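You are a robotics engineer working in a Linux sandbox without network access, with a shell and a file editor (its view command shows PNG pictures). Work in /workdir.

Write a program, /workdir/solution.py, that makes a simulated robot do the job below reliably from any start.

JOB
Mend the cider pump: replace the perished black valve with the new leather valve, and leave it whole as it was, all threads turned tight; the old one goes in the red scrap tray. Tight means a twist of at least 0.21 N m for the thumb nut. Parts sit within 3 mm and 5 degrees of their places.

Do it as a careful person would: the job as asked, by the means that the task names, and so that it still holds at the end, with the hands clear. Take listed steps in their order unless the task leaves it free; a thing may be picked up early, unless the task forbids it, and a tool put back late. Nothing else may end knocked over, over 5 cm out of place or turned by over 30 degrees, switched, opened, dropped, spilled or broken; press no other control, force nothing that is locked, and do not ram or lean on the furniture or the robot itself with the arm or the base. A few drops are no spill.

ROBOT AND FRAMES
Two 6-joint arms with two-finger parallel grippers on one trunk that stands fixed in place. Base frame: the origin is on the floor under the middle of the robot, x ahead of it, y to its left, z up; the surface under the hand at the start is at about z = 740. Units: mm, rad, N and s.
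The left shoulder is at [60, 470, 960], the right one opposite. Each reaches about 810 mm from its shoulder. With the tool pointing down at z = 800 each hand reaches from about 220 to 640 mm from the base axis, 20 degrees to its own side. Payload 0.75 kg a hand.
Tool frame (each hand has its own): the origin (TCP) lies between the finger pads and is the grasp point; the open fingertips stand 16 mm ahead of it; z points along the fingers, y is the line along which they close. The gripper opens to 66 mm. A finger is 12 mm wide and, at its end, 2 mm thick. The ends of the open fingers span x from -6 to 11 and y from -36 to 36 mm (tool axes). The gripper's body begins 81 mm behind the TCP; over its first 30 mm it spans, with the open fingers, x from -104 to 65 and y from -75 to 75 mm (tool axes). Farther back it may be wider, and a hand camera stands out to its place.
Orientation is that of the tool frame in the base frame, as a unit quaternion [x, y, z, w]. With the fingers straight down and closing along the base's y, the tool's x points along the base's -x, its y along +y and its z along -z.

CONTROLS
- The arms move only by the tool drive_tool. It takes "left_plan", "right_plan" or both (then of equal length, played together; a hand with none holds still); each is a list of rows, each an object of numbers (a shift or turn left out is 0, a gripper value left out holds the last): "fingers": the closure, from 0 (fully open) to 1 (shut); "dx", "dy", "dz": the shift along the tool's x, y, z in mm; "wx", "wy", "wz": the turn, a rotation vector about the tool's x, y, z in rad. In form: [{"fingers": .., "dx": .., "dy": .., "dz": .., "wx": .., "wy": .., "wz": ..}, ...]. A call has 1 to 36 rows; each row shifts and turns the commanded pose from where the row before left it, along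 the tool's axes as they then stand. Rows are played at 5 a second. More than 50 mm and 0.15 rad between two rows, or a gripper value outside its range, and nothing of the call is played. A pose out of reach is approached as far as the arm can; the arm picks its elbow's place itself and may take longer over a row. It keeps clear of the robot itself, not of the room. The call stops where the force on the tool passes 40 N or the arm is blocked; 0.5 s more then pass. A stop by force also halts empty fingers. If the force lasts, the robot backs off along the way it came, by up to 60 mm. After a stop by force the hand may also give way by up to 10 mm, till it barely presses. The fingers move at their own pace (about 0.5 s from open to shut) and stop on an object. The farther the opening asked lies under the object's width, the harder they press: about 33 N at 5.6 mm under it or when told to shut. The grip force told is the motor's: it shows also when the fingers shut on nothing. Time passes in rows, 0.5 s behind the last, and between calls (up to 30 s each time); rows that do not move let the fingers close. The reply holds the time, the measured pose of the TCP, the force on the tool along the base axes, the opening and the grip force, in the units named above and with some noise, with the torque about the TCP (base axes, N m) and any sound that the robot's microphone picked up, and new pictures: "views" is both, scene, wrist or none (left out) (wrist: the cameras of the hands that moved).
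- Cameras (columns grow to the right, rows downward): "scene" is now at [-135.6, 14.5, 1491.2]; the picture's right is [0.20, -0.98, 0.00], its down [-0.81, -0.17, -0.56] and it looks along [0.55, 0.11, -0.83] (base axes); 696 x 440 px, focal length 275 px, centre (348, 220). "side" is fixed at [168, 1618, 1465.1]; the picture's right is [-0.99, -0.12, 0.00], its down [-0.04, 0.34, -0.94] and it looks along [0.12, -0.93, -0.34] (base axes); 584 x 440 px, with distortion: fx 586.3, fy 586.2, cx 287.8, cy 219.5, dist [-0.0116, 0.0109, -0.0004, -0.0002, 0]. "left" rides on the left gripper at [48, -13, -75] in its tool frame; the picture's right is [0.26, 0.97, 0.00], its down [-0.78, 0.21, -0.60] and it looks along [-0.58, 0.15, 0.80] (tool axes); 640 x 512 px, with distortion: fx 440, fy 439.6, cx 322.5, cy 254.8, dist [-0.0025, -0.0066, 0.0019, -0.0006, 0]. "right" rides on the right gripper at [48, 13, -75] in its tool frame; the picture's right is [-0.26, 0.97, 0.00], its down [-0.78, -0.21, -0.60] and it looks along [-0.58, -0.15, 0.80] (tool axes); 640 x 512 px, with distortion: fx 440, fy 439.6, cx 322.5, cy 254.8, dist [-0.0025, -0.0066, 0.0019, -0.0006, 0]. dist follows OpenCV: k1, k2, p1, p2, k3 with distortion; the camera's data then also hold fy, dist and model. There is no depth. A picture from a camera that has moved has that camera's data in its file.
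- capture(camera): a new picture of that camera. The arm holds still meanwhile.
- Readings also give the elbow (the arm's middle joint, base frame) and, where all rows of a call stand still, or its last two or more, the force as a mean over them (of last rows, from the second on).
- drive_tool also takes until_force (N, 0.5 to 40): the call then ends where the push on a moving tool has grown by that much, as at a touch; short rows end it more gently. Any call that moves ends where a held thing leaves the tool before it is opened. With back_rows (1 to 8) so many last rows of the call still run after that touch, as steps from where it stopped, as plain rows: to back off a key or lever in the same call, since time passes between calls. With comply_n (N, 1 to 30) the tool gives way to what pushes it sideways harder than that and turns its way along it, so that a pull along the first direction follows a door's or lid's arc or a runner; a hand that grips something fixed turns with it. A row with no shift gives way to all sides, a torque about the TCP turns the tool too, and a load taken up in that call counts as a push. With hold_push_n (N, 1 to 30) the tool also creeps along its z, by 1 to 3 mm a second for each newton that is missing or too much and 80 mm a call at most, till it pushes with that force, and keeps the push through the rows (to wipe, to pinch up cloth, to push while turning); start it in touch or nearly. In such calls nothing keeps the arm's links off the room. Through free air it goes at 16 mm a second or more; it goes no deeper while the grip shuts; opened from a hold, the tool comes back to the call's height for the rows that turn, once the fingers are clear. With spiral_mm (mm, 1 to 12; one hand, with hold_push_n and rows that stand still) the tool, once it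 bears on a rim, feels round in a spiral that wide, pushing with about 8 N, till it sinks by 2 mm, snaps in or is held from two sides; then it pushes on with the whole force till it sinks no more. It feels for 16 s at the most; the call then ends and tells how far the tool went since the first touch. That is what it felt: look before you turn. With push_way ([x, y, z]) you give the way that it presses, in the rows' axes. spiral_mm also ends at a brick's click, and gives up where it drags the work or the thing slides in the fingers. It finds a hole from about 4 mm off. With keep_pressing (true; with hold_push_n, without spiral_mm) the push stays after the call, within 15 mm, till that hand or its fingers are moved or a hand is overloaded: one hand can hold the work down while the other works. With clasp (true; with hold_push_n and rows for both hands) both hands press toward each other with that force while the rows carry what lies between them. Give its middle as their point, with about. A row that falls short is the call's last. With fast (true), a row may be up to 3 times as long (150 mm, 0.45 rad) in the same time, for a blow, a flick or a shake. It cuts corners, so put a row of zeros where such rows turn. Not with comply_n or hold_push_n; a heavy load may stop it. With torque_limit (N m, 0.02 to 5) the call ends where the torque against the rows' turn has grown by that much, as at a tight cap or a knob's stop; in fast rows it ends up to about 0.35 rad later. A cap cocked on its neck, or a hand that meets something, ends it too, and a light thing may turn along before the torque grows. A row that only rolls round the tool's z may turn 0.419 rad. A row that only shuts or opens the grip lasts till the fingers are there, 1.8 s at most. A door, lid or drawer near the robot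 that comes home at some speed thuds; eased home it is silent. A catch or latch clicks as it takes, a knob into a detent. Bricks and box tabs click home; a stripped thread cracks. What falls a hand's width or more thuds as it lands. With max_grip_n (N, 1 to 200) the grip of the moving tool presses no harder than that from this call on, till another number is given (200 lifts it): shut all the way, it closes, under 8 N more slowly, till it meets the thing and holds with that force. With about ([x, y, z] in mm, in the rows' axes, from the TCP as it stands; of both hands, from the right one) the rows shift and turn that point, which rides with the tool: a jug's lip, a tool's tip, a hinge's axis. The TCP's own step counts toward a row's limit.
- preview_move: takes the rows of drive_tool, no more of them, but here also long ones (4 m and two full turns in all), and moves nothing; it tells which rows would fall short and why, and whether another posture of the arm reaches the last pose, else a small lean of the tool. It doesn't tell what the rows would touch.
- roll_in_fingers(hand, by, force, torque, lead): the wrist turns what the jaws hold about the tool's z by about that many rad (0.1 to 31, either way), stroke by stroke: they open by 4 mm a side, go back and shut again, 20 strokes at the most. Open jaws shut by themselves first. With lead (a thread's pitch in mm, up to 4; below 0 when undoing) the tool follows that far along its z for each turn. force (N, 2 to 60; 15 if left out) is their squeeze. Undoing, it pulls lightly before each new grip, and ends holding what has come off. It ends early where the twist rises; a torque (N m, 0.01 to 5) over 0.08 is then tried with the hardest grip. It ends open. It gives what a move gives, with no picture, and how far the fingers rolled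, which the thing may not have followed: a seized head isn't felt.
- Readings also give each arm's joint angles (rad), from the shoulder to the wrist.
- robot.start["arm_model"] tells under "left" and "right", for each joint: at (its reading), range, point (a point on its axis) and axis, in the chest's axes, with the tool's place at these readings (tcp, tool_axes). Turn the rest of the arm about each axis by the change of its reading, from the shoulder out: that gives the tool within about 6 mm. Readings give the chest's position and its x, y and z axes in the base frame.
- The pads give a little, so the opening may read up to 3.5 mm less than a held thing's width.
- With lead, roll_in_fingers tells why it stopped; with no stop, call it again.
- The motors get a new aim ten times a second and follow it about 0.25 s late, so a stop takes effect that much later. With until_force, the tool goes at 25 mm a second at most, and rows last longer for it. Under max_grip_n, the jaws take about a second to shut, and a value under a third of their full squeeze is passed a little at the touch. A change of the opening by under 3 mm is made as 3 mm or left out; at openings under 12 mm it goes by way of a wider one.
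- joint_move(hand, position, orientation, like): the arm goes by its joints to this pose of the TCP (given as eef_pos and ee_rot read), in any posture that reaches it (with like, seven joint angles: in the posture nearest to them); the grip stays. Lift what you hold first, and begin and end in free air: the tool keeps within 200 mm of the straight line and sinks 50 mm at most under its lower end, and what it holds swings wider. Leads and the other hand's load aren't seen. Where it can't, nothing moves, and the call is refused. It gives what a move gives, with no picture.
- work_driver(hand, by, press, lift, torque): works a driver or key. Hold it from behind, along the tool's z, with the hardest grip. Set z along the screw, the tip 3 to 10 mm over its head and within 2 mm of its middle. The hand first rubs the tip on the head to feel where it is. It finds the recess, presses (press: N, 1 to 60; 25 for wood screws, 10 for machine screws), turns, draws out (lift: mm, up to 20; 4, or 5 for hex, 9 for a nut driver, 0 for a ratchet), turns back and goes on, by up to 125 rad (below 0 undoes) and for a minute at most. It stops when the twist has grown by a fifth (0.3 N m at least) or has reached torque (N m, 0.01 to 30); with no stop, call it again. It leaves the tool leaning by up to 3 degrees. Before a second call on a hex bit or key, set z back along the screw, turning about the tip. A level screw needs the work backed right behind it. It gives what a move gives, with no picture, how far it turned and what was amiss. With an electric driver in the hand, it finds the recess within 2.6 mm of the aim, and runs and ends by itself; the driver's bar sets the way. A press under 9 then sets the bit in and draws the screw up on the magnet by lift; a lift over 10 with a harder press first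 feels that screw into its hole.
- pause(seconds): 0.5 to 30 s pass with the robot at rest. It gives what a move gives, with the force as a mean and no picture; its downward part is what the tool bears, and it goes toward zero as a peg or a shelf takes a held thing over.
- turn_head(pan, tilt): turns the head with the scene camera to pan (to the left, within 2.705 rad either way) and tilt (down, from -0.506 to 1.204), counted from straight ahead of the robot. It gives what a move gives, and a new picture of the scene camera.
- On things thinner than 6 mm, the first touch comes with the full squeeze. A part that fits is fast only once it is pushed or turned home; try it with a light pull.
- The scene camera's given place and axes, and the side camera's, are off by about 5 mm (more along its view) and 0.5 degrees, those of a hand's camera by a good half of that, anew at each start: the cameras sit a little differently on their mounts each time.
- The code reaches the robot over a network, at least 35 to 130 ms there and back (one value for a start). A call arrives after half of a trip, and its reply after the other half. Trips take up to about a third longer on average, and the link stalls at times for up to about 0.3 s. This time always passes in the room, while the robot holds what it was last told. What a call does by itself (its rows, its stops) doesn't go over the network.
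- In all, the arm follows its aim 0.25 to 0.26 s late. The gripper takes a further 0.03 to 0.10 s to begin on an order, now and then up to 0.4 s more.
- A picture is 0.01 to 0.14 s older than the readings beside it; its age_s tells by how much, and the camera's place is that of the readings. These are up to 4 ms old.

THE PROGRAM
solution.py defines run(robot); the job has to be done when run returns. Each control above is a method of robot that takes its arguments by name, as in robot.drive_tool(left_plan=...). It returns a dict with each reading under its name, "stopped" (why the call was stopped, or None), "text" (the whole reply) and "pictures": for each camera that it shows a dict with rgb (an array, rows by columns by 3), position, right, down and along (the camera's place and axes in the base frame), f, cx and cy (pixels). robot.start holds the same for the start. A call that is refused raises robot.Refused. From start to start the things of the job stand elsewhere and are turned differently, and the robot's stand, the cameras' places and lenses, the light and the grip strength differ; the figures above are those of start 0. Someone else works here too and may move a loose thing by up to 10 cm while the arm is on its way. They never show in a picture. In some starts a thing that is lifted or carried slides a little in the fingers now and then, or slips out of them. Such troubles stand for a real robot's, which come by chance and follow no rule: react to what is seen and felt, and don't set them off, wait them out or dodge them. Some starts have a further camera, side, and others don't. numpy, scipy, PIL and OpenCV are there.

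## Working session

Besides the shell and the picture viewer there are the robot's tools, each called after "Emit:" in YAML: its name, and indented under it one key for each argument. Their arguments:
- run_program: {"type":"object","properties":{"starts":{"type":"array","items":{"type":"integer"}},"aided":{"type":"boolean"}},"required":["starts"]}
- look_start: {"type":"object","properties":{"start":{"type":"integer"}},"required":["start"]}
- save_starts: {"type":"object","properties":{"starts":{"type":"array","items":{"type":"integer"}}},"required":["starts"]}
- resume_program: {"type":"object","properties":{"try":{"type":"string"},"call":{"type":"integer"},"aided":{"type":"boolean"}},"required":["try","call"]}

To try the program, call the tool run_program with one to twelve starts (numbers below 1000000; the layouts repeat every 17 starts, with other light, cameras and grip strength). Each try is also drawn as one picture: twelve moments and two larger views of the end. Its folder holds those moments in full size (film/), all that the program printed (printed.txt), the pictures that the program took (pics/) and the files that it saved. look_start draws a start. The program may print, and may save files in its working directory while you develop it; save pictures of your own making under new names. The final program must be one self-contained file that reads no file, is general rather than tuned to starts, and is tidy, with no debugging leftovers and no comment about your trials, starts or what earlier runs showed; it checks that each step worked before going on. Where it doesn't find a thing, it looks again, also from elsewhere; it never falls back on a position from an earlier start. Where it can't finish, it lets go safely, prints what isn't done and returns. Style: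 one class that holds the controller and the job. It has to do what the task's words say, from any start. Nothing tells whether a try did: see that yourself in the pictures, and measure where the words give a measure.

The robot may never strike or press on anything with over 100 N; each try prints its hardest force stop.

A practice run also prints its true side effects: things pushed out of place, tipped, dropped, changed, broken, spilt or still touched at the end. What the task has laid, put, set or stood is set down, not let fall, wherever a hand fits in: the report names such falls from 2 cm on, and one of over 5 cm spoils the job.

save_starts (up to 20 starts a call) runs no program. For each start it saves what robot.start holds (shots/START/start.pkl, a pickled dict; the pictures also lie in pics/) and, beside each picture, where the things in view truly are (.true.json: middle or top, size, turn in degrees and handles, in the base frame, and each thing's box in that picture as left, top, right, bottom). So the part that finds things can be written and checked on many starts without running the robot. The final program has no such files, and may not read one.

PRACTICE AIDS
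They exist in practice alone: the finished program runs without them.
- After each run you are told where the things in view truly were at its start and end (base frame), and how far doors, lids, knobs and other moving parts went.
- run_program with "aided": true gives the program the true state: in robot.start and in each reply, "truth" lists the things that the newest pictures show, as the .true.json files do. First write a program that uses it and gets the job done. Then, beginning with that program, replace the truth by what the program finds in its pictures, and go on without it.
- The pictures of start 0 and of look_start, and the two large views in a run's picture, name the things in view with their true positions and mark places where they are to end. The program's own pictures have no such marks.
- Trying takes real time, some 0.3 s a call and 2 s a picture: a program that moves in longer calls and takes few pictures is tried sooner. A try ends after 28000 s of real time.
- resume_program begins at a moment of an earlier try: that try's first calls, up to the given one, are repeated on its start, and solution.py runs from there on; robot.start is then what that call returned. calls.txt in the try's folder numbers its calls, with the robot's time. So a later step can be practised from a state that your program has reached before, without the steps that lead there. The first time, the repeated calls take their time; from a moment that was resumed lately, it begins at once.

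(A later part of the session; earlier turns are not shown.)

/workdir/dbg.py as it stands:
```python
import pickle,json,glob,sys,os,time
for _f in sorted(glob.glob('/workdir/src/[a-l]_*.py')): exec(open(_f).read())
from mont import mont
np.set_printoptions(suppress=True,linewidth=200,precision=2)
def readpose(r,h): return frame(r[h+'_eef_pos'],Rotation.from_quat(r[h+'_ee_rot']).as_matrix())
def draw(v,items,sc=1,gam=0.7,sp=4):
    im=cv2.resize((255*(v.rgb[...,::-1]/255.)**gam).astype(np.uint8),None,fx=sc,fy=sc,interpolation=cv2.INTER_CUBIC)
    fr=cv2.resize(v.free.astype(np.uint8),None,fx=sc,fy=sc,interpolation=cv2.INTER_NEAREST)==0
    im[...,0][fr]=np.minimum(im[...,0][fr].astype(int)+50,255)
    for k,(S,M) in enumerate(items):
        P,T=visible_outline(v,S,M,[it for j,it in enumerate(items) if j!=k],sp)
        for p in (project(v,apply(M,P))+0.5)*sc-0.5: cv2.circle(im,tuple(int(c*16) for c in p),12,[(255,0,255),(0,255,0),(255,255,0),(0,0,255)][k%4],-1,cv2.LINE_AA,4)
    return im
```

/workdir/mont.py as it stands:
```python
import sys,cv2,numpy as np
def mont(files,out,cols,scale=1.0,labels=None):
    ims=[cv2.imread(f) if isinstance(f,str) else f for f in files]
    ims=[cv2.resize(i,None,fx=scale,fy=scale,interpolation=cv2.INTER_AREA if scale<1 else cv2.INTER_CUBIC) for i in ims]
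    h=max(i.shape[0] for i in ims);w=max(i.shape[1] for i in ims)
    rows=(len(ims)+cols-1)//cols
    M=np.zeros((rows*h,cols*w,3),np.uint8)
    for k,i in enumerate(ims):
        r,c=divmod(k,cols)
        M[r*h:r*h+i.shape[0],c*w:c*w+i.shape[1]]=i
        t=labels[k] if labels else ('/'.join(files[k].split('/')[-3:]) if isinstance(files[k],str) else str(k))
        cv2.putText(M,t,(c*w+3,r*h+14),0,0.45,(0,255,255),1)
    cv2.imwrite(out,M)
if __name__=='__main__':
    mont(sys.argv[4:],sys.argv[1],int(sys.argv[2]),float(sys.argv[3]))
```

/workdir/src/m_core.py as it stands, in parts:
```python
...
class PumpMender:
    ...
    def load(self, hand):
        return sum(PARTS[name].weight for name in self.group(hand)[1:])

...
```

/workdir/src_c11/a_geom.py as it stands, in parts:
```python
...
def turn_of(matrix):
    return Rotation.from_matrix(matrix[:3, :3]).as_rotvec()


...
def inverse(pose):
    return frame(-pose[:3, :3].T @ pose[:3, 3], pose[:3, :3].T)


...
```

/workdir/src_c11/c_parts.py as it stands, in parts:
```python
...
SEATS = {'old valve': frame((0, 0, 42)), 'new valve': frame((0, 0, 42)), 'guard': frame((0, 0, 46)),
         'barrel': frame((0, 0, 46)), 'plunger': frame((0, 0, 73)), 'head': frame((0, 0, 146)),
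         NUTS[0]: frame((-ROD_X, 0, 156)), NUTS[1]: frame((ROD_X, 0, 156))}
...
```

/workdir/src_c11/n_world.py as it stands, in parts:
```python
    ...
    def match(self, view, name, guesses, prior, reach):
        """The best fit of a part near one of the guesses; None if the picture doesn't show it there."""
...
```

```bash
cd /workdir; for r in 25 22 20; do grep -h "RECOVER.*in centre" -B4 runs/042_start$r/dev.txt | head -12 | cut -c1-120; echo; done; cat t26.py
```

```text
  #156 t250 clamp left second nut 26.1 32.5
  #171 t270 v19 foot ok q0.73 c0.71 n566 d [ 0.3  1.2 -0. ] tilt 0.3 
  #171 t270 v19 second nut ok q0.89 c0.78 n131 d [-0.3  0.  -0.6] tilt 0.0 err [ 0.4  0.7 -0.7] true [427.0, 6.0, 906.0]
  #172 t272 settle x0 [-0.8  0.1  0.1] [-0.1  0.2 -0.3]
  #173 t273 RECOVER second nut ['on.py", line 1706, in recentre', 'tion.py", line 1511, in centre']
--
  #183 t288 settle x0 [-0.2 -0.3 -1.2] [ 0.2  0.  -0. ]
  #184 t288 v23 foot ok q0.85 c0.82 n191 d [-0.1 -0.6 -0.5] tilt 0.1 
  #184 t288 v23 second nut ok q0.85 c0.84 n121 d [-0.1 -0.1 -0.2] tilt 0.0 err [ 0.2  0.4 -0.4] true [427.0, 6.0, 906.0]
  #186 t291 settle x1 [-0.6 -0.8 -0.1] [-0.  0. -0.]
  #187 t291 RECOVER second nut ['on.py", line 1505, in approach', 'tion.py", line 1511, in centre']
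--

stopped in row 3 (left hand): the torque grew by the amount asked; the commanded pose
  #894 t1418 v123 foot ok q0.72 c0.71 n381 d [-0.4 -0.2 -0.2] tilt 0.2 
  #894 t1418 v123 second nut ok q0.94 c0.74 n144 d [ 0.3  0.  -0.4] tilt 0.0 err [-0.6 -0.1 -0.4] true [404.0, 18.0, 905
  #903 t1428 settle x8 [ 0.1  1.  -4.7] [2.1 0.6 0.1]
  #904 t1430 RECOVER second nut ['on.py", line 1706, in recentre', 'tion.py", line 1511, in centre']

  #29 t61 clamp right first nut 26.4 33.2
  #44 t88 v10 foot ok q0.83 c0.66 n595 d [-0.2 -1.6 -0.8] tilt 0.2 
  #44 t88 v10 first nut ok q0.95 c0.68 n138 d [ 0.1 -0.1 -0.1] tilt 0.1 err [ 0.3  0.3 -0.5] true [374.0, -22.0, 907.0] 
  #53 t100 settle x8 [2.1 1.3 4.6] [ 0.3 -0.5 -0.2]
  #54 t101 RECOVER first nut ['on.py", line 1706, in recentre', 'tion.py", line 1511, in centre']

from dbg import *
sys.modules['__main__'].Record=Record
L=pickle.load(open(glob.glob('runs/'+sys.argv[1]+'*')[0]+'/log.pkl','rb'))
a,b=int(sys.argv[2]),int(sys.argv[3]);q0=None
for c in L['calls']:
    if not a<=c['n']<=b: continue
    if q0 is None: q0=c['q'];print(q0)
    print(c['n'],c['h'][0],'dq',((c['q']-q0)*1000).round(0),'e',((c['aim']-c['q'])*1000).round(0),'F',c['F'].round(0),'M',c['M'].round(2),'z%.1f w%.1f'%(c['tool'][2,3],c['w']),'S' if c['stop'] else '')
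```

```bash
cd /workdir; awk '/STEP 7 /,/STEP 13 /' runs/042_start15/dev.txt | grep -E "STEP|gate|rise|RECOVER|slide to (1|-2|14|50|-5) |pull|take|turning" | cut -c1-125 | head -90
```

```text
  #435 t730 === STEP 7 new valve
  #441 t739 take new valve left lean 0.60 merit 1.03 to [427. 104. 782.]
  #462 t772 gate new valve (15, 7, 1, 'foot')
  #474 t786 slide to 1 x4: 0.1 aside [-0.4 -0.3 -0.3] [-0.6  0.3] F [-2.1, 3.4, 3.8]
  #475 t786 rise 4.3
  #479 t790 === STEP 8 guard
  #486 t804 take guard left lean 0.90 merit 0.90 to [427.8 104.6 786. ]
  #510 t849 gate guard (18, 8, 1, 'foot')
  #515 t855 slide to 1 x3: 1.3 aside [-0.3 -0.5  0.6] [ 0.8 -0.9] F [-2.5, 1.2, 2.7]
  #516 t855 rise 1.1
  #520 t859 === STEP 9 barrel
  #526 t872 take barrel left lean 0.90 merit 1.00 to [427.8 104.7 786. ]
  #550 t912 gate barrel (32, 23, 14, 'guard')
  #562 t925 slide to 14 x5: 14.0 aside [-0.4 -1.2  0.7] [0.1 0.6] F [-7.3, 4.8, -3.2]
  #563 t925 rise 14.6
  #563 t925 gate barrel (11, 3.5, -2, 'foot')
  #574 t937 slide to -2 x5: 6.8 aside [ 0.9 -0.1  0.3] [-4.6  3.5] F [5.7, -1.3, 2.6]
  #590 t957 slide to -2 x5: 7.0 aside [ 0.9  0.4 -0.2] [-5.1  4.2] F [4.0, -1.7, 1.3]
  #609 t981 slide to -2 x6: 7.0 aside [0.9 0.4 0.1] [-4.7  3.5] F [7.1, -0.5, 1.4]
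  #629 t1005 slide to -2 x5: 7.4 aside [0.8 0.3 0.3] [-5.6  3.2] F [-6.3, 3.1, 4.7]
  #647 t1027 slide to -2 x4: 7.3 aside [1.2 0.4 0.1] [-5.1  3.9] F [6.3, -1.8, 2.1]
  #669 t1053 slide to -2 x6: 7.1 aside [1.1 0.  0.6] [-3.4  3.2] F [-5.7, 2.1, 3.5]
  #693 t1082 slide to -2 x6: 6.9 aside [0.5 0.3 0.4] [-4.6  2.8] F [-5.3, 1.9, 2.5]
  #701 t1093 RECOVER None ['n.py", line 1959, in pass_gate', 'n.py", line 1602, in pass_gate']
  #721 t1128 take barrel left lean 0.90 merit 1.03 to [427.6 104.2 786. ]
  #742 t1165 gate barrel (32, 23, 14, 'guard')
  #755 t1179 slide to 14 x6: 14.8 aside [-0.9 -0.6  0.7] [-0.8  0.2] F [0.1, -0.3, -5.9]
  #756 t1179 rise 16.2
  #756 t1179 gate barrel (11, 3.5, -2, 'foot')
  #770 t1194 slide to -2 x4: 6.5 aside [0.3 0.  0.3] [-4.3  2.8] F [-6.2, 3.3, 5.2]
  #792 t1222 slide to -2 x5: 6.9 aside [ 0.5 -0.   0.1] [-3.9  3.4] F [4.6, -1.4, 2.6]
  #815 t1249 slide to -2 x6: 7.2 aside [0.8 0.1 0.3] [-4.8  2.5] F [5.4, -0.5, 1.9]
  #834 t1272 slide to -2 x6: 6.9 aside [ 1.2 -0.1  0.2] [-4.5  3.8] F [4.9, -1.6, 2.0]
  #856 t1298 slide to -2 x7: 7.2 aside [0.5 0.2 0.1] [-5.5  3.8] F [7.2, -1.6, 0.4]
  #877 t1323 slide to -2 x6: 0.6 aside [ 0.5 -0.7  0.1] [-1.4  2.4] F [-7.1, 4.9, 4.1]
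  #878 t1323 rise 0.7
  #882 t1328 === STEP 10 plunger
  #886 t1339 take plunger left lean 1.00 merit 1.03 to [427.7 104.  813. ]
  #907 t1372 gate plunger (68, 7, -2, 'foot')
  #924 t1391 slide to 50 x7: 46.6 aside [-0.7 -1.9 -0.9] [ 0.1 -0.7] F [-2.6, 4.7, -4.1]
  #935 t1402 slide to -2 x11: -0.2 aside [-0.5 -0.9  0.6] [-1.5  0. ] F [-5.9, 8.5, 1.9]
  #936 t1402 rise -0.1
  #940 t1408 rise 0.4
  #940 t1408 === STEP 11 second nut
  #940 t1408 turning True left span 1.1 lean 0.00
  #940 t1408 turning True right span 1.0 lean 0.26
  #940 t1408 take second nut left lean 0.00 merit 1.02 to [399.9  53.3 903. ]
  #976 t1458 slide to -5 x6: -0.4 aside [0.  0.3 0.2] [-2.6  3.7] F [6.0, -8.0, 7.7]
  #978 t1462 pull True 8.8 26.0
  #996 t1483 slide to -5 x7: 0.1 aside [-0.1  0.2 -0.3] [-1.2  1.9] F [5.8, -5.6, 9.1]
  #998 t1488 pull True 7.9 25.1
  #1016 t1508 slide to -5 x7: 0.0 aside [ 0.3  0.8 -0.2] [-2.6  2.8] F [7.4, -8.2, 8.4]
  #1018 t1513 pull True 8.2 25.1
  #1035 t1533 slide to -5 x6: 0.2 aside [ 0.6  0.3 -0.1] [-1.8  3.5] F [5.2, -6.7, 9.6]
  #1038 t1538 pull True 18.5 25.1
  #1055 t1558 slide to -5 x6: 0.2 aside [0.5 0.7 0. ] [-2.4  2.9] F [6.2, -7.1, 9.6]
  #1057 t1562 pull True 7.5 25.1
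  #1068 t1576 slide to -5 x5: 0.4 aside [ 0.8  0.6 -0.1] [-1.9  2.3] F [3.0, -3.4, 7.6]
  #1070 t1580 pull True 10.8 25.1
  #1072 t1583 RECOVER None ['olution.py", line 1972, in spy', 'y", line 1794, in start_thread']
  #1087 t1603 turning True left span 1.1 lean 0.00
  #1087 t1603 turning True right span 1.0 lean 0.26
  #1087 t1603 take second nut left lean 0.00 merit 1.02 to [400.7  52.9 903. ]
  #1112 t1648 slide to -5 x4: -0.8 aside [ 0.4  0.  -0. ] [ 0.2 -0.1] F [3.5, -2.6, 10.5]
  #1115 t1653 pull False 0.2 26.7
  #1117 t1656 === STEP 12 first nut
  #1117 t1656 turning True left span 1.1 lean 0.00
  #1117 t1656 take first nut left lean 0.00 merit 1.03 to [456.3 154.5 903. ]
  #1130 t1674 RECOVER first nut ['lution.py", line 936, in drive', 'y", line 1082, in notice_slips']
  #1134 t1682 turning True left span 1.1 lean 0.00
  #1134 t1682 take first nut left lean 0.00 merit 1.03 to [456.3 154.5 903. ]
  #1158 t1717 slide to -5 x4: -3.1 aside [-0.6  0.2  0.1] [0.2 0.6] F [-9.5, 7.1, 7.6]
  #1161 t1722 pull False 0.1 25.1
  #1163 t1725 === STEP 13 first nut
```

```bash
cd /workdir; cat > t26.py <<'E'
from dbg import *
sys.modules['__main__'].Record=Record
L=pickle.load(open(glob.glob('runs/'+sys.argv[1]+'*')[0]+'/log.pkl','rb'))
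a,b=int(sys.argv[2]),int(sys.argv[3]);q0=None
f=lambda v,k=0:' '.join('%*.*f'%(4+k,k,x) for x in v)
for c in L['calls']:
    if not a<=c['n']<=b: continue
    if q0 is None: q0=c['q'];p0=c['tool'][:3,3];print(q0,p0)
    print(c['n'],c['h'][0],'dq',f((c['q']-q0)*1000),'| e',f((c['aim']-c['q'])*1000),'| F',f(c['F']),'| Mz %.2f'%c['M'][2],'| p',f(c['tool'][:3,3]-p0,1),'w%.1f'%c['w'],'S' if c['stop'] else '')
E
python3 t26.py 042_start15 562 590; awk '/#562 /,/#590 /' runs/042_start15/dev.txt | cut -c1-150; python3 t26.py 042_start15 966 978;  python3 t26.py 042_start25 168 174; python3 t26.py 042_start25 183 187
```

```text
[ 0.48  0.56  1.61  1.06  1.08 -1.91] [429.69 105.99 890.47]
562 l dq    0    0    0    0    0    0 | e    2   -9    5    7  -11  -11 | F   -7    5   -3 | Mz -0.10 | p   0.0   0.0   0.0 w55.4 
564 l dq    0    6   -2    1    0  -25 | e    1   -8    4   -0   -3  -13 | F   -5    2   -3 | Mz 0.16 | p   0.1  -0.3  -2.1 w55.4 
565 l dq    1    6   -7   -9    4  -17 | e    1  -25    7    7   -7  -10 | F   -3    1   -7 | Mz 0.18 | p   0.1  -0.0  -2.0 w55.4 
566 l dq    0    7  -11  -11    8  -12 | e    2  -25    6   10   -8   -7 | F   -5    2   -7 | Mz 0.24 | p   0.3  -0.0  -1.3 w55.4 
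567 l dq   -0   10  -11  -10    7  -23 | e    2   -6    2    7   -2   -7 | F   -6    3   -2 | Mz -0.07 | p   0.3   0.1  -2.7 w55.4 
568 l dq   -0   10  -18  -13   13   -6 | e    1  -24   10   11   -9  -12 | F   -5    3   -6 | Mz 0.23 | p   1.1  -0.7  -0.8 w55.4 
569 l dq    0   12  -22  -22   26  -16 | e    1  -26    6    6   -6  -16 | F   -4    2   -7 | Mz 0.20 | p  -1.0  -0.2  -0.8 w55.4 
570 l dq    0    8    0    3  -14  -21 | e    2  -45   20   14  -11  -11 | F    9   -4   -9 | Mz -0.15 | p   2.1  -0.1  -4.7 w55.4 
571 l dq    0    6   14   22  -28  -43 | e    1  -22   19   11  -10   -9 | F    4   -1   -4 | Mz -0.16 | p   2.0  -0.2  -6.1 w55.4 
572 l dq   -2   10   11   22  -23  -43 | e    3   -1    5    1   -1   -2 | F   -6    2    1 | Mz 0.14 | p   2.3   0.1  -6.8 w55.4 
573 l dq   -3   18   -0   23  -16  -29 | e    3    1   13    8  -13  -12 | F   -8    4    3 | Mz 0.07 | p   4.0  -0.7  -6.7 w55.4 
574 l dq   -4   15   12   42  -23  -59 | e    2  -18   26    1  -16  -10 | F    6   -1    3 | Mz -0.14 | p   3.5  -0.8  -7.2 w55.4 
575 l dq   -4   -9   15   19   -7  -31 | e    1  -42   -1   -1    2    3 | F    1   -3   -9 | Mz 0.15 | p   0.1   1.0   2.2 w55.4 
576 l dq   -4  -17   10   15   -5   -9 | e    1  -44    7    2   -8   -2 | F    2   -1   -9 | Mz 0.00 | p   1.3   0.6   7.3 w55.4 
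577 r dq  901  237 -770 -1468  276 3133 | e   -3  -32   22    0  -18    4 | F    2   15   -0 | Mz -0.03 | p -180.4 -11.3  38.4 w65.9 
579 r dq  228 -110 -122 -579  -40  646 | e   -1    4    2   -1   -5   -6 | F   -6   -4   -1 | Mz -0.04 | p -35.7 -189.9  27.5 w65.9 
580 r dq  246  105 -442 -610   48  712 | e    3    6   -2   -5   -6    1 | F   -6   -6   -1 | Mz -0.09 | p   1.9 -145.8  12.6 w65.9 
582 l dq   -5  -24   30   34  -30  -43 | e    2  -22   26   22  -11  -23 | F    4   -2   -5 | Mz -0.20 | p   2.4   1.5   5.5 w55.4 
583 l dq   -5   -5   26   37  -17  -49 | e    2   -9    5   13   -3  -15 | F   -7    3   -3 | Mz 0.07 | p   0.1   1.3  -1.6 w55.4 
584 l dq   -5    1   21   34  -15  -44 | e    1   -9    7   11   -8  -15 | F   -6    3   -4 | Mz 0.01 | p   0.5   0.9  -3.1 w55.4 
585 l dq   -6    2   18   29   -6  -58 | e    2  -25    5    6   -5  -14 | F   -5    2   -6 | Mz 0.21 | p  -0.5   1.2  -2.6 w55.4 
586 l dq   -6    1   26   43  -29  -71 | e    1  -23   22   18   -9  -12 | F    5   -2   -5 | Mz -0.17 | p   2.4   1.0  -4.3 w55.4 
587 l dq   -5   11   21   45  -20  -62 | e    1   -6    7    8   -2  -10 | F   -7    4   -1 | Mz 0.15 | p   1.5   0.3  -7.0 w55.4 
588 l dq   -6   17   13   46  -16  -67 | e    2   -3    9    1  -11   -5 | F   -7    4    2 | Mz -0.07 | p   2.5  -0.5  -7.3 w55.4 
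589 l dq   -5   14   21   61  -29  -77 | e    0  -21   27    8  -13  -21 | F    5   -2   -0 | Mz -0.10 | p   3.5  -1.2  -7.2 w55.4 
590 l dq   -5   11   30   70  -35  -91 | e    1  -17   26   -3  -13  -13 | F    4   -2    1 | Mz -0.05 | p   3.1  -1.1  -7.3 w55.4 
  #562 t925 slide to 14 x5: 14.0 aside [-0.4 -1.2  0.7] [0.1 0.6] F [-7.3, 4.8, -3.2]
  #563 t925 v89 foot ok q0.82 c0.58 n538 d [0.  0.8 0.4] tilt 0.1 
  #563 t925 v89 barrel ok q0.99 c0.66 n129 d [ 0.1  0.  -0.1] tilt 1.5 err [ 0.5 -0.2 -0.1] true [422.0, 106.0, 850.0] yaw -118 tilt 2
  #563 t925 rise 14.6
  #563 t925 gate barrel (11, 3.5, -2, 'foot')
  #563 t925 slide to 13 x0: 14.0 aside [-0.4 -1.2  0.8] [0.8 0.7] F [-7.3, 4.8, -3.2]
  #569 t932 settle x6 [ 0.7  0.5 -2.2] [-0.6 -0.5  3.2]
  #574 t937 slide to -2 x5: 6.8 aside [ 0.9 -0.1  0.3] [-4.6  3.5] F [5.7, -1.3, 2.6]
  #576 t939 slide to 21 x2: 21.3 aside [ 0.4 -0.6  0.2] [-1.6  1.4] F [2.0, -1.0, -9.4]
  #577 t941 went right [249.5  94.3 926.9] off [-0.2  0.4  1.9] 2s
  #578 t941 v90 foot ok q0.81 c0.48 n562 d [-0.6 -0.2  0.1] tilt 0.2 
  #578 t941 v90 barrel ok q0.95 c0.70 n130 d [ 0.8  1.1 -0.5] tilt 1.2 err [ 0.8 -0.6 -0.6] true [425.0, 107.0, 858.0] yaw -118 tilt 1
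  #580 t947 went right [431.6 -39.1 902.6] off [-0.1 -0.6  0.5] 6s
  #581 t947 v91 foot ok q0.79 c0.50 n456 d [-0.7  0.9  0.4] tilt 0.4 
  #581 t947 v91 barrel ok q0.81 c0.66 n192 d [-1.1 -0.1  0.7] tilt 0.4 err [-0.5 -0.1 -0.5] true [426.0, 106.0, 861.0] yaw -118 tilt 1
  #583 t950 slide to 13 x2: 12.7 aside [-0.  -0.5  0.2] [-0.7  0.2] F [-7.4, 3.4, -3.1]
  #585 t952 settle x2 [-0.4  0.3 -0.7] [-0.1 -0.2  1.3]
  #590 t957 slide to -2 x5: 7.0 aside [ 0.9  0.4 -0.2] [-5.1  4.2] F [4.0, -1.7, 1.3]
[ 0.88  0.72  0.92 -0.01  1.55  2.44] [401.17  52.16 924.74]
966 l dq    0    0    0    0    0    0 | e    3  -52   41   -5  -27    1 | F    0    0   -4 | Mz 0.04 | p   0.0   0.0   0.0 w26.2 
967 l dq   -1   -0   -7    1   11    6 | e    4  -33   36   -1  -21    2 | F   -4    5   -3 | Mz 0.01 | p  -0.3   0.7   2.2 w26.2 
968 l dq    0    9  -15    1   14    7 | e    3  -20   39   -1  -25    1 | F   -7    8   -2 | Mz -0.01 | p  -0.0  -0.3  -0.4 w26.2 
969 l dq   -0    9  -32    1   32    7 | e    4  -34   46   -8  -28    2 | F   -6    7   -4 | Mz 0.01 | p  -0.0  -0.2   4.3 w26.2 
970 l dq   -1   11  -35   -5   32    6 | e    5  -35   58   -4  -38    2 | F    1   -1    0 | Mz -0.05 | p   1.7   0.4   4.3 w26.2 
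971 l dq   -1    2  -12   -2    6    6 | e    4  -51   51    4  -27    1 | F   10  -12    1 | Mz -0.04 | p   1.6  -0.4   2.4 w26.2 
972 l dq   -0    2   -2   -4   -3    2 | e    3  -33   46   -0  -24   -0 | F    6   -6    0 | Mz 0.04 | p   1.4  -0.3  -0.5 w26.2 
973 l dq   -1    1    7   -5  -14    1 | e    4  -32   45   -2  -23    2 | F    6   -5    0 | Mz -0.02 | p   1.7  -0.1  -3.0 w26.2 
974 l dq   -0    3    7    1  -19    3 | e    3  -34   55   -0  -30   -0 | F    0   -0   -1 | Mz 0.02 | p   1.2  -1.6  -3.9 w26.2 
975 l dq   -0    2   13   -1  -25    2 | e    3  -31   55   -6  -31    2 | F    4   -5    4 | Mz 0.01 | p   1.4  -1.4  -4.9 w26.2 
976 l dq    0   -0   17   -1  -33    1 | e    3  -25   56   -2  -28    2 | F    6   -8    8 | Mz 0.05 | p   1.9  -2.0  -5.1 w26.2 
977 l dq    8   19  -17   -6  -20 -1093 | e    1  -19   46   -7  -25   -4 | F    1   -2    4 | Mz 0.01 | p   2.4  -7.3  -5.0 w26.0 
978 l dq    9   20  -50   -7   -5 -1093 | e    3  -49   41   -1  -24    1 | F   -2    2   -4 | Mz -0.03 | p   4.9 -10.5   3.8 w26.0 
[0.89 0.95 0.5  0.03 1.62 2.13] [428.4    6.14 924.27]
168 l dq    0    0    0    0    0    0 | e   -3  -31   54   -9  -37   -8 | F    2   -4    5 | Mz 0.02 | p   0.0   0.0   0.0 w25.2 
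169 l dq   -2   -1    3   -3   -8  583 | e   -1  -30   52   -6  -29    9 | F   -1    0   -0 | Mz -0.01 | p   2.3   0.5  -0.3 w25.2 
170 l dq   -2   -2    4   -2   -3  589 | e   -0  -29   50   -7  -34    4 | F   -6    8   -2 | Mz 0.00 | p   1.6   1.6  -0.2 w38.3 
172 l dq   -4   -3   31  -12  -19   -4 | e   -1  -49   50   -6  -31   -8 | F   11  -15    2 | Mz -0.03 | p   2.2   4.1  -7.6 w38.3 
173 l dq   -4   -5   12  -12   -6   -4 | e    2  -29   56   -5  -38   -3 | F   -7   10   -2 | Mz 0.03 | p   2.7   3.7  -0.6 w38.3 
174 l dq   -5   27 -111  -10   86   -5 | e    5  -39   81   -8  -49   -5 | F   -8   10   -1 | Mz 0.03 | p   2.3   4.1  17.5 w38.3 
[ 0.88  0.93  0.49  0.06  1.65 -0.83] [429.33  11.79 937.17]
183 l dq    0    0    0    0    0    0 | e    6  -47   47  -13  -28   -2 | F   12  -14    1 | Mz -0.07 | p   0.0   0.0   0.0 w38.0 
185 l dq    1   -7   74   -0  -69   -0 | e    7  -37   33  -13  -18   -0 | F   11  -13    1 | Mz 0.01 | p   0.9  -1.5 -17.9 w38.0 
186 l dq    1   -4   76   -2  -70   -1 | e    4  -30   44   -8  -27   -1 | F   -2    5   -2 | Mz -0.02 | p   1.2  -0.8 -20.3 w38.0 
187 l dq    1   -0   45   -2  -51    1 | e    3  -31   59   -9  -39   -4 | F    2   -1    1 | Mz 0.00 | p   1.9  -2.0 -13.0 w38.0 
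```

```bash
cd /workdir; cat > t42.py <<'E'
# track of a held part's bottom relative to the foot's seat: RUN name a b
from dbg import *
sys.modules['__main__'].Record=Record
L=pickle.load(open(glob.glob('runs/'+sys.argv[1]+'*')[0]+'/log.pkl','rb'));name=sys.argv[2]
a,b=int(sys.argv[3]),int(sys.argv[4]);q0=None
f=lambda v,k=0:' '.join('%*.*f'%(4+k,k,x) for x in v)
V=[(int(v['tag'][1:]),v) for v in L['log']]
for i,c in enumerate(L['calls']):
    if not a<=c['n']<=b or c['held']!=[name]: continue
    n,v=next((n,v) for n,v in V if n>c['n'])
    last=[d for d in L['calls'] if d['n']<n and d['h']==c['h']][-1]
    P=c['tool']@inverse(last['tool'])@v['world'][name];S=v['world']['foot']@SEATS[name]
    if q0 is None: q0=c['q'];print(q0)
    print(c['n'],'dq',f((c['q']-q0)*1000),'| daim',f((c['aim']-(a0 if i>1 and 'a0' in globals() else c['aim']))*1000),'| e',f((c['aim']-c['q'])*1000),'| p',f(P[:3,3]-S[:3,3],1),'tilt',f(np.degrees(P[:2,2]),1),'S' if c['stop'] else '');q0=c['q'];a0=c['aim']
E
python3 t42.py 042_start15 barrel 556 650; python3 t42.py 042_start15 "second nut" 970 1000
```

```text
[ 0.48  0.53  1.61  1.04  1.09 -1.87]
556 dq    0    0    0    0    0    0 | daim    0    0    0    0    0    0 | e    3  -12    9   13  -11  -10 | p  -0.6  -0.3  30.2 tilt   1.0  -0.4 
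557 dq    1   -0   -4    1    3    1 | daim   -1  -12   -7   -4    7   -7 | e    1  -24    6    8   -6  -19 | p  -0.3  -1.5  31.8 tilt   1.0  -0.2 
558 dq   -1   -1    4    7  -10  -21 | daim    1   -0   22   12  -18  -12 | e    2  -23   24   13  -15   -9 | p   2.8  -2.1  31.7 tilt  -0.0   0.1 
559 dq   -0    0   15    8  -13   -7 | daim   -1   -1   12   11  -10  -17 | e    2  -25   21   16  -11  -19 | p   1.5  -0.8  27.4 tilt   0.1  -0.0 
560 dq    0   13   -3    0    3    8 | daim   -0   28  -19   -7    8   17 | e    1   -9    5    9   -6  -10 | p  -0.5  -0.6  22.3 tilt   1.1  -0.3 
561 dq    0   14   -3    0    3  -18 | daim    0   12   -3    0    3  -22 | e    1  -11    5    9   -7  -14 | p  -1.0  -0.6  16.6 tilt   1.0  -0.4 
562 dq   -1    7   -2    2   -1    0 | daim    0    8   -3    0   -5    3 | e    2   -9    5    7  -11  -11 | p  -0.7  -0.6  14.0 tilt   1.2  -0.4 
564 dq    0    6   -2    1    0  -25 | daim   -1    7   -2   -6    8  -27 | e    1   -8    4   -0   -3  -13 | p   1.0  -1.2  12.4 tilt   0.2  -0.1 
565 dq    0    1   -5  -10    4    8 | daim    0  -17   -2   -3    0   11 | e    1  -25    7    7   -7  -10 | p   1.0  -0.3  12.6 tilt   0.3  -0.5 
566 dq   -1    1   -4   -2    4    4 | daim    0    1   -5    1    4    8 | e    2  -25    6   10   -8   -7 | p   1.0  -0.3  13.3 tilt   0.4  -0.5 
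567 dq   -0    3    0    1   -1  -11 | daim   -1   22   -4   -2    4  -11 | e    2   -6    2    7   -2   -7 | p   1.5  -0.3  11.8 tilt   0.1  -0.4 
568 dq    0    0   -7   -2    5   17 | daim   -0  -18    0    1   -1   12 | e    1  -24   10   11   -9  -12 | p   1.5  -1.0  13.8 tilt   0.6  -0.5 
569 dq    0    2   -4  -10   14  -10 | daim    0    0   -8  -14   16  -14 | e    1  -26    6    6   -6  -16 | p  -0.3  -0.4  13.8 tilt   0.3  -0.5 
570 dq   -0   -3   23   25  -40   -5 | daim    0  -22   36   32  -45    0 | e    2  -45   20   14  -11  -11 | p   3.2  -0.4   9.8 tilt   0.1  -0.4 
571 dq   -0   -2   14   19  -14  -22 | daim   -0   21   13   17  -13  -21 | e    1  -22   19   11  -10   -9 | p   3.9  -1.4   8.5 tilt  -0.3   0.1 
572 dq   -2    4   -3   -0    5    0 | daim   -0   25  -17  -10   14    8 | e    3   -1    5    1   -1   -2 | p   3.8  -1.2   7.8 tilt  -0.1   0.1 
573 dq   -2    8  -11    1    8   14 | daim   -2    9   -3    8   -5    4 | e    3    1   13    8  -13  -12 | p   4.4  -2.2   7.9 tilt   0.6   0.3 
574 dq   -1   -2   12   19   -7  -30 | daim   -2  -21   25   12  -10  -28 | e    2  -18   26    1  -16  -10 | p   5.0  -3.4   7.4 tilt  -0.1   1.0 
575 dq    0  -24    3  -23   16   29 | daim   -1  -48  -24  -25   35   42 | e    1  -42   -1   -1    2    3 | p   1.2  -0.9  16.8 tilt   0.2   0.5 
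576 dq    0   -8   -5   -5    2   22 | daim    1  -11    3   -1   -8   16 | e    1  -44    7    2   -8   -2 | p   2.0  -1.3  21.9 tilt   0.5   0.5 
582 dq   -1   -7   20   19  -26  -33 | daim   -0   15   39   38  -29  -54 | e    2  -22   26   22  -11  -23 | p   4.7  -0.1  19.8 tilt  -0.6  -0.0 
583 dq   -1   19   -4    3   13   -6 | daim   -1   32  -25   -5   20    2 | e    2   -9    5   13   -3  -15 | p   0.7  -0.2  12.7 tilt   0.5  -0.0 
584 dq    0    6   -5   -2    2    4 | daim   -1    6   -3   -4   -2    4 | e    1   -9    7   11   -8  -15 | p   0.7  -0.4  11.2 tilt   0.7  -0.2 
585 dq   -1    1   -4   -5   10  -14 | daim    0  -16   -5  -11   12  -12 | e    2  -25    5    6   -5  -14 | p   0.4  -0.3  11.7 tilt   0.2  -0.1 
586 dq   -0   -1    9   14  -24  -13 | daim   -1    1   25   26  -27  -12 | e    1  -23   22   18   -9  -12 | p   4.6  -0.7  10.0 tilt  -0.5   0.1 
587 dq    0   10   -6    2    9    9 | daim   -0   28  -20   -8   15   11 | e    1   -6    7    8   -2  -10 | p   2.1  -1.5   7.3 tilt   0.4   0.1 
588 dq   -1    6   -8    1    5   -5 | daim    0    9   -6   -6   -4   -0 | e    2   -3    9    1  -11   -5 | p   3.3  -2.6   7.0 tilt   0.3   0.3 
589 dq    1   -3    8   14  -13  -10 | daim   -1  -22   26   22  -15  -25 | e    0  -21   27    8  -13  -21 | p   4.9  -3.9   7.1 tilt  -0.0   0.7 
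590 dq    0   -3    8   10   -6  -14 | daim    1    1    7   -2   -6   -6 | e    1  -17   26   -3  -13  -13 | p   5.1  -4.2   7.0 tilt  -0.4   0.9 
591 dq   -0  -26    1  -31   17   42 | daim    0  -50  -24  -26   32   48 | e    1  -42    1    3    2   -6 | p   0.9  -0.5  16.5 tilt   0.2   0.2 
592 dq    0   -5   -8  -11    8   16 | daim    0  -10    1   -3    1   11 | e    1  -46   10   10   -5  -11 | p   1.1  -0.4  20.5 tilt   0.2   0.0 
597 dq    0   22   -6    7    1   -7 | daim   -0   58  -11   10    0   -6 | e    1  -10    5   13   -6  -10 | p   0.4  -0.1  12.3 tilt   0.9  -0.6 
598 dq   -1    1   -9  -11   12  -11 | daim    0  -14   -3  -13   13  -24 | e    2  -25   11   11   -5  -23 | p   1.3   0.0  13.6 tilt   0.2  -0.6 
599 dq    0    7   -1    0    2  -16 | daim   -1   25   -9    0    9   -3 | e    1   -7    2   11    2  -10 | p   1.0   0.0  10.6 tilt  -0.1  -0.5 
600 dq    0    1   -8    0    9    4 | daim   -0  -17   -1   -0    3   -0 | e    1  -25   10   10   -5  -14 | p   0.9  -1.6  12.9 tilt   0.1  -0.3 
601 dq    0   -1   -4  -12    0   20 | daim    0    1   -8  -12   -2   25 | e    1  -23    5   10   -6  -10 | p   0.6   0.0  12.9 tilt   0.5  -0.9 
602 dq   -0    6   -2    1    6  -15 | daim    0   21   -4    1   10  -17 | e    2   -8    4   11   -3  -13 | p   0.2  -0.3  11.1 tilt   0.3  -0.7 
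603 dq    0   -0   -7   -0    1   16 | daim   -1  -16   -2    1   -3   15 | e    1  -24    9   12   -7  -13 | p   1.3  -1.3  13.4 tilt   0.6  -0.6 
604 dq   -1   -5   24   25  -32  -11 | daim    0  -27   39   27  -36  -14 | e    2  -46   24   14  -11  -16 | p   3.2  -1.0  10.1 tilt   0.5  -0.4 
605 dq    1   -3   10   11  -11  -20 | daim   -1   22    8   15   -7  -18 | e    0  -21   23   18   -7  -14 | p   4.5  -1.6   9.6 tilt  -0.3  -0.1 
606 dq   -1   -0   17   23  -13  -23 | daim    1   -3   16   14  -14  -20 | e    2  -24   21    9   -8  -11 | p   4.3  -2.1   7.0 tilt  -0.4   0.4 
607 dq   -1    0    1    3    1  -11 | daim   -1   -0    4    3    3  -11 | e    2  -24   24    9   -7  -11 | p   4.5  -2.3   7.0 tilt  -0.8   0.6 
608 dq   -1    5   -9   -5   12    9 | daim   -1   30  -23  -11   14   13 | e    2    1   11    3   -4   -6 | p   3.9  -2.5   7.3 tilt  -0.2   0.6 
609 dq    0   -2    9   13   -7  -11 | daim   -1  -22   26   18  -18  -21 | e    1  -18   27    8  -15  -16 | p   4.0  -3.2   7.0 tilt  -0.4   0.9 
610 dq   -0  -25   -1  -28   17   45 | daim    0  -48  -26  -31   33   50 | e    1  -41    2    5    1  -11 | p   0.3  -0.5  17.3 tilt   0.3   0.3 
611 dq    0   -6   -4   -8    3   13 | daim    0   -9   -1   -5    2   14 | e    1  -44    6    8    1  -11 | p   0.7  -0.3  20.5 tilt   0.3   0.2 
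616 dq   -0   22  -10    8    2  -17 | daim   -0   57  -11   16   -2  -19 | e    0   -9    5   15   -3  -13 | p   1.7  -1.3  14.2 tilt   0.3  -0.4 
617 dq   -0    3   -7   -3    2   13 | daim    0  -15   -3  -10   -2   17 | e    1  -27    8    8   -8   -9 | p   2.2  -1.6  14.6 tilt   0.7  -0.5 
618 dq    1   12   -4   -0   -1    3 | daim   -0   28   -7    3    2   -3 | e    0  -11    6   12   -5  -14 | p   1.8  -1.6   9.5 tilt   1.1  -0.8 
619 dq   -1    0  -10   -5   19  -24 | daim    1  -13   -4  -11   15  -27 | e    2  -25   12    6   -9  -17 | p   2.3  -2.9  12.7 tilt   0.1  -0.2 
620 dq   -0    1  -11  -14   15    5 | daim   -1    0  -10  -11   12    5 | e    1  -25   13    9  -11  -17 | p   1.7  -2.5  14.4 tilt   0.1  -0.4 
621 dq   -0   10   -4   -0   -2    6 | daim   -0   24  -11   -7    2   14 | e    1  -11    5    2   -6   -9 | p   1.8  -2.1  10.3 tilt   0.5  -0.7 
622 dq   -0    0   -5  -12    5   -2 | daim   -0  -14   -4   -4    9  -15 | e    1  -26    6    9   -2  -22 | p   2.1  -0.9  10.2 tilt   0.2  -1.0 
623 dq   -0   -1   -8   -1   11   -2 | daim   -0    1   -5    1    5    9 | e    1  -24   10   12   -8  -11 | p   2.3  -2.3  13.5 tilt   0.0  -0.6 
624 dq   -0    1   -1   -0    1  -11 | daim   -0   -1    9   -1   -0  -14 | e    1  -26   20   11  -10  -14 | p   3.2  -2.5  13.6 tilt  -0.5  -0.4 
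625 dq    0  -14   44   35  -49    2 | daim   -0  -32   46   39  -50    2 | e    1  -44   22   15  -11  -14 | p   2.4  -0.8   9.1 tilt   0.2  -0.6 
626 dq   -0   -1   12   19  -19  -16 | daim    0   20   16   21  -17  -22 | e    1  -24   25   17  -10  -20 | p   4.6  -1.5   7.4 tilt  -0.2  -0.2 
627 dq   -3    7  -11    2   12    6 | daim   -0   28  -20   -7   15    8 | e    3   -3   16    8   -7  -18 | p   4.9  -2.6   7.8 tilt   0.4   0.1 
628 dq    0   -3   16   24  -13  -28 | daim   -3  -22   26   21  -16  -26 | e    0  -21   26    5  -10  -16 | p   5.7  -4.1   7.3 tilt  -0.2   0.8 
629 dq   -1    4   -9   -8   10    0 | daim    0   28  -19  -18   15   12 | e    2    3   16   -5   -4   -4 | p   5.9  -3.9   7.4 tilt  -0.3   0.8 
630 dq   -1  -22   -1  -26   19   42 | daim   -1  -69  -10  -17   22   37 | e    1  -44    6    4   -1   -9 | p   1.5  -1.2  16.4 tilt   0.6   0.2 
631 dq   -0   -7   -2   -6    5   11 | daim   -1   -7   -1   -3    3   12 | e    1  -45    8    7   -3   -8 | p   1.2  -0.9  20.1 tilt   0.7   0.1 
636 dq   -1   -5   23   25  -26  -38 | daim   -1   17   39   33  -34  -45 | e    1  -23   24   14  -11  -15 | p   4.1   0.2  17.6 tilt  -0.4  -0.0 
637 dq    0   15   -5   -1   11    2 | daim   -0   26  -18   -4   16    3 | e    1  -11   10   12   -6  -14 | p   0.8   0.1  12.2 tilt   0.5  -0.2 
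638 dq   -0   -0   -8   -7    3    6 | daim    0  -13   -5   -9   -2    2 | e    1  -24   13    9  -11  -18 | p   2.3  -0.1  13.8 tilt   0.4  -0.2 
639 dq    1    4    0   -3    1  -11 | daim   -0   23   -8   -7   15  -11 | e    0   -6    5    6    3  -17 | p   1.7   0.4  11.3 tilt   0.0  -0.4 
640 dq   -0    0   -4   -4    2   17 | daim    1  -18    0    5   -9   23 | e    1  -24    9   15   -8  -11 | p   1.5   0.7  11.9 tilt   0.6  -0.6 
641 dq   -1    1   -3   -4    7   -9 | daim   -0    0   -4  -11   14  -18 | e    1  -25    8    8   -0  -21 | p   1.5   0.9  12.1 tilt   0.2  -0.5 
642 dq    0    0   -7   -4   11    2 | daim   -1    1   -3    3    3    8 | e    0  -24   12   15   -8  -15 | p   1.1   0.0  14.2 tilt   0.2  -0.4 
643 dq    0   13   -6   -1    0   -1 | daim    0   25   -8   -4    1   -6 | e    1  -12   11   12   -7  -20 | p   1.2   0.0   9.4 tilt   0.5  -0.6 
644 dq   -2    0   11   22  -21  -16 | daim    0  -13   24   22  -26   -8 | e    2  -26   24   12  -12  -12 | p   4.6  -0.7   7.5 tilt   0.1  -0.1 
645 dq   -1   -0    6   15   -4   -7 | daim   -2    0   11   16   -6  -19 | e    2  -26   29   12  -14  -24 | p   4.9  -1.8   7.5 tilt   0.2   0.3 
646 dq   -0   -2    8   12   -5  -19 | daim   -1    0   10   12   -6  -15 | e    1  -24   31   13  -16  -20 | p   5.4  -2.5   7.3 tilt  -0.3   0.7 
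647 dq   -1   -1    7   12   -2  -14 | daim   -0    2    7    3   -4   -9 | e    2  -20   31    4  -18  -15 | p   5.3  -3.1   7.3 tilt  -0.4   1.2 
648 dq    0  -22   -5  -36   20   46 | daim   -1  -48  -27  -30   35   50 | e    0  -46   10   10   -4  -11 | p   1.2   0.1  16.5 tilt   0.3   0.3 
649 dq   -0   -7   -6   -4    1   21 | daim    0   -6   -5   -8   -3   26 | e    1  -45   10    6   -8   -6 | p   2.4  -0.3  21.3 tilt   0.5   0.3 
[ 0.88  0.73  0.89 -0.02  1.58  2.45]
970 dq    0    0    0    0    0    0 | daim    0    0    0    0    0    0 | e    5  -35   58   -4  -38    2 | p   2.2  -0.9  16.0 tilt   0.5  -1.2 
971 dq    0   -9   23    3  -26    0 | daim   -1  -25   16   11  -15   -1 | e    4  -51   51    4  -27    1 | p   2.2  -1.9  14.1 tilt   0.1  -0.6 
972 dq    1    0   10   -2   -9   -4 | daim    0   18    4   -6   -6   -6 | e    3  -33   46   -0  -24   -0 | p   2.1  -1.8  11.2 tilt   0.0  -0.6 
973 dq   -1   -1   10   -0  -11   -0 | daim    1    0    9   -2  -10    2 | e    4  -32   45   -2  -23    2 | p   2.4  -1.6   8.7 tilt  -0.0  -0.6 
974 dq    0    2   -0    6   -4    1 | daim   -1   -1    9    7  -11   -0 | e    3  -34   55   -0  -30   -0 | p   1.8  -3.2   7.7 tilt   0.1  -0.2 
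975 dq    0   -1    6   -2   -6   -1 | daim    0    2    6   -8   -8    1 | e    3  -31   55   -6  -31    2 | p   2.1  -3.0   6.7 tilt  -0.0  -0.2 
976 dq    0   -2    4   -1   -8   -1 | daim    0    3    5    4   -5   -1 | e    3  -25   56   -2  -28    2 | p   2.6  -3.7   6.6 tilt  -0.3   0.0 
977 dq    8   19  -34   -5   13 -1094 | daim    6   25  -45  -10   17 -1100 | e    1  -19   46   -7  -25   -4 | p   2.5  -8.7   6.6 tilt  -0.4   0.7 
978 dq    1    2  -32   -1   15    0 | daim    3  -28  -37    4   15    6 | e    3  -49   41   -1  -24    1 | p   5.2 -12.1  15.5 tilt  -1.0   1.3 
979 dq  -10  -44   35   11   26 1091 | daim  -13  -46   42   12   27 1098 | e    0  -50   48   -1  -22    8 | p   0.5  -1.8  29.1 tilt  -0.1   0.3 
981 dq   -0   -2   43    3  -54    0 | daim   -3   21   41    4  -54   -8 | e   -2  -27   46    1  -22    0 | p   1.1  -3.3  17.5 tilt  -0.6   0.7 
982 dq   -1   19   -5   -7   15   -0 | daim    4   28  -17  -14   19    3 | e    2  -18   33   -5  -18    3 | p   0.7   0.3   8.7 tilt   0.2  -0.9 
983 dq    0    3  -17    4   11   -0 | daim   -1  -33   -5   10   -2   -0 | e    1  -53   46    1  -31    3 | p   1.2  -1.6  12.6 tilt   0.2  -0.5 
984 dq   -0   -1    1   -0    0   -0 | daim    0   21   -1   -4   11   -0 | e    2  -31   44   -3  -21    3 | p   1.1  -1.4  12.9 tilt   0.2  -0.5 
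985 dq   -0    1   -2   -1   10   -0 | daim   -0   -1    3    0    0   -0 | e    2  -32   49   -1  -30    3 | p   0.5   0.1  13.2 tilt   0.4  -1.0 
986 dq    1    9   -1   -1    3   -0 | daim   -0   22  -16   -1   10   -0 | e    0  -19   35   -1  -23    3 | p  -0.4   0.5   8.9 tilt   0.7  -1.4 
987 dq   -0    2   -8    0    5    7 | daim    1  -34   -1   -1    3    5 | e    2  -55   42   -2  -25    1 | p   0.4  -0.0  10.5 tilt   0.6  -1.4 
988 dq    0   -3   -2   -0    3    0 | daim   -0   22   -8    0    5   -7 | e    2  -31   35   -2  -23   -6 | p   0.4  -0.1  12.6 tilt   0.6  -1.3 
989 dq   -1   -1   -2    2    1   -8 | daim    0   -2   -2   -0    3   -2 | e    2  -33   35   -4  -21    0 | p   0.6  -0.4  13.6 tilt   0.6  -1.1 
990 dq    1   -0    5   -2   -9    5 | daim   -0   -0   22    2  -19    6 | e    1  -33   52   -0  -30    2 | p   1.2  -0.8  12.1 tilt   0.3  -1.0 
991 dq   -0    0    6   -0   -6   -0 | daim    1   -0    5   -2   -6   -1 | e    2  -33   51   -2  -30    0 | p   1.2  -0.7  10.1 tilt   0.3  -1.0 
992 dq   -0   -0    2   -0   -4   -0 | daim   -0    0    6   -0   -7   -0 | e    2  -33   55   -2  -33    0 | p   1.5  -1.0   9.5 tilt   0.2  -1.0 
993 dq   -1   -1   10    6  -11    0 | daim   -0    0    8    6   -9   -0 | e    3  -32   54   -2  -31   -0 | p   1.0  -1.7   7.1 tilt   0.4  -0.6 
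994 dq    1   -1    3   -2   -3    2 | daim   -1   -0    3   -1   -3    0 | e    1  -31   54   -0  -31   -2 | p   1.1  -1.7   7.1 tilt   0.2  -0.6 
995 dq   -0   -8   15    1  -15   -0 | daim    1   -1    9   -2  -10   -4 | e    2  -25   48   -4  -26   -6 | p   1.1  -1.8   7.0 tilt   0.0  -0.2 
996 dq   -0   -3    6   -0   -7    0 | daim   -0   -3   14    1  -14   -1 | e    2  -24   57   -2  -33   -6 | p   1.2  -1.9   7.1 tilt  -0.2  -0.1 
997 dq    6   19  -36   -7   26 -1093 | daim    6   29  -54  -12   36 -1091 | e    3  -14   38   -7  -22   -4 | p   1.1  -3.9   7.4 tilt  -0.2   0.3 
998 dq    1    1  -28    1   21   -4 | daim   -1  -33  -29    5   17    5 | e    1  -48   38   -3  -26    4 | p   2.1  -5.8  15.2 tilt  -0.4   0.6 
999 dq  -11  -33   15   15   22 1092 | daim  -10  -38   30   14   18 1091 | e    2  -54   52   -4  -30    4 | p   0.1   0.7  28.4 tilt   0.5  -0.1 
```

```bash
cd /workdir; cat > t43.py <<'E'
# torque sequences of each wring
from dbg import *
import re
sys.modules['__main__'].Record=Record
for r in sorted(glob.glob('runs/'+sys.argv[1]+'*')):
    C=pickle.load(open(r+'/log.pkl','rb'))['calls'];step=''
    for l in open(r+'/dev.txt'):
        if 'STEP' in l: step=l.split('STEP')[1].split()[0]
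        m=re.match(r'\s+#(\d+) t\d+ wring (\S+) x(\d+)',l)
        if m:
            n,k=int(m[1]),int(m[3]);S=[c for c in C if n-k<c['n']<=n]
            print(r[9:],step,' '.join('%3.0f'%(-100*c['tool'][:3,2]@c['M']) for c in S),'| w',' '.join('%.0f'%c['w'] for c in S[::3]),'| turned %.2f'%turn_of(S[-1]['tool']@inverse(S[0]['tool']))[2])
E
python3 t43.py 042; for r in runs/042*; do echo $r $(grep -E "gate|slide to (1|-2|14|50|-5) x" $r/dev.txt | grep -v RECOVER | awk '{if($3=="gate")printf " |%s",substr($4,1,3); else printf " %s",$7}'); done
```

```text
start10 14   2  31  53   7 | w 25 25 | turned -0.14
start10 15  -3  16   3  17  26  25  26  32  35   1 | w 27 25 25 25 | turned -0.76
start10 16 -10  26  53   6 | w 26 25 | turned -0.13
start11 14  -5  22  29  32  42   1 | w 26 25 | turned -0.35
start11 15  -3   3   9  14  18  16  21  24  24  23  29  25  -4 | w 26 25 25 25 25 | turned -1.07
start11 16  -1  11   5  -1  21  55   5 | w 27 25 25 | turned -0.43
start15 14   3  19  21  37  -2 | w 27 27 | turned -0.26
start15 15  -5  21  26  29  22  23  30  30  32  28  28  35   3 | w 26 25 25 25 25 | turned -1.06
start15 16  -8  16  44  -5 | w 26 25 | turned -0.14
start18 14  -9  -8  -6 -10  -6  -6  -7  -2  -6 | w 26 26 26 | turned -0.73
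start18 14  -8   4  -2  16   4  13   2  -6 -16 | w 26 25 26 | turned -0.62
start18 14  -7 -11  -3  24  15  28  -1  22   2  -6 | w 27 25 26 27 | turned -0.68
start18 14  -7   5  -6 -17  11  37  12   4   7  -1 | w 27 25 26 26 | turned -0.71
start18 15  -8  -4  12  32  62  -9 | w 27 25 | turned -0.33
start18 16   2   4  -6 -17  10  10   8   0 | w 27 25 26 | turned -0.53
start18 16  -2   6  -9 -10  22  25  22  13 | w 27 25 26 | turned -0.53
start18 16 -16  -1 -13   9  36  35  33  13 | w 27 25 26 | turned -0.50
start2 14  -1  11  25  29  38  -1 | w 26 25 | turned -0.36
start2 15   3  22  20  27  12   3  15  19  24  22  29  24  28  -6 | w 27 27 25 25 25 | turned -1.16
start2 16   1  20   9   9  45   2 | w 27 26 | turned -0.34
start20 14  -3  26  22   1  19  29  37   4 | w 27 26 25 | turned -0.56
start20 15   4  25  25  24  27  29  29  30  40   2 | w 25 25 25 25 | turned -0.76
start20 16   2  36   4 | w 27 | turned -0.06
start22 14   7  28  19   9  -5  16  47  -2 | w 27 27 25 | turned -0.55
start22 15   5  32  27  31  32  36   2 | w 26 26 25 | turned -0.46
start22 16   7  39  -6 | w 27 | turned -0.07
start24 14  -7   7  22  32  36   1 | w 26 25 | turned -0.36
start24 15  -0   4  -0  10   3   9  19  15  13  15  23  18  -8 | w 27 25 25 25 25 | turned -1.08
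start24 15  13  26  50 -10 | w 27 27 | turned -0.15
start24 16   0  16  -6   7  27  46   0 | w 27 25 25 | turned -0.45
start26 14  -2  32  19  10  14  30  39   6 | w 27 26 25 | turned -0.54
start26 15  -3  19  18  23  24  28  24  25  32  33  34   3 | w 26 25 25 25 | turned -0.96
start26 16   1  37   2 | w 27 | turned -0.06
start30 14 -16   3  16  20  24  30  40   1 | w 26 25 25 | turned -0.55
start30 15   0  24  25  28  33  27  27  26  32  27  29  21  13 -14 | w 27 27 27 27 27 | turned -1.20
start30 16   2  33   9   1  18  39   3 | w 27 26 25 | turned -0.45
runs/042_start10 |new 0.6 |gua 0.1 |bar 14.9 |bar 0.9 |plu 46.2 -0.9 -0.2 -2.3
runs/042_start11 |new 1.7 |gua 1.0 |bar 12.7 |bar 0.1 |plu 50.6 0.3 -0.7 -2.0
runs/042_start15 |new 0.1 |gua 1.3 |bar 14.0 |bar 6.8 7.0 7.0 7.4 7.3 7.1 6.9 |bar 14.8 |bar 6.5 6.9 7.2 6.9 7.2 0.6 |plu 46.6 -0.2 -0.4 0.1 0.0 0.2 0.2 0.4 -0.8 -3.1
runs/042_start18 |new -0.9 |gua 0.1 |bar 10.8 |bar 0.1 |plu 50.5 1.8 50.8 4.9 49.7 1.7 7.6 -1.5 -1.9
runs/042_start2 |new 1.6 |gua 0.6 |bar 12.6 |bar -0.2 |plu 50.9 0.8 -0.3 -2.7
runs/042_start20 |new 1.0 |gua 1.5 |bar 14.3 |bar 6.8 6.4 -0.2 |plu 49.6 0.5 49.4 0.5 -1.1 -0.2
runs/042_start22 |new 1.6 |gua 1.3 |bar 13.9 |bar 1.7 |plu 50.4 0.1 -0.9 -2.9
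runs/042_start24 |new 1.0 |gua 1.2 |bar 13.5 |bar 0.6 |plu 51.0 1.5 50.2 0.4 49.9 0.2 -0.4 -1.9
runs/042_start25 |new 0.8 |gua -0.1 |bar 13.2 |bar 8.0 -0.1 |plu 50.0 0.4
runs/042_start26 |new 0.9 |gua 0.8 |bar 13.0 |bar 0.6 |plu 47.2 6.0 -1.8 -2.9
runs/042_start30 |new 1.6 |gua -0.3 |bar 13.1 |bar 0.2 |plu 49.5 0.6 49.7 -0.1 49.4 0.4 -2.7 -1.3
runs/042_start33
```

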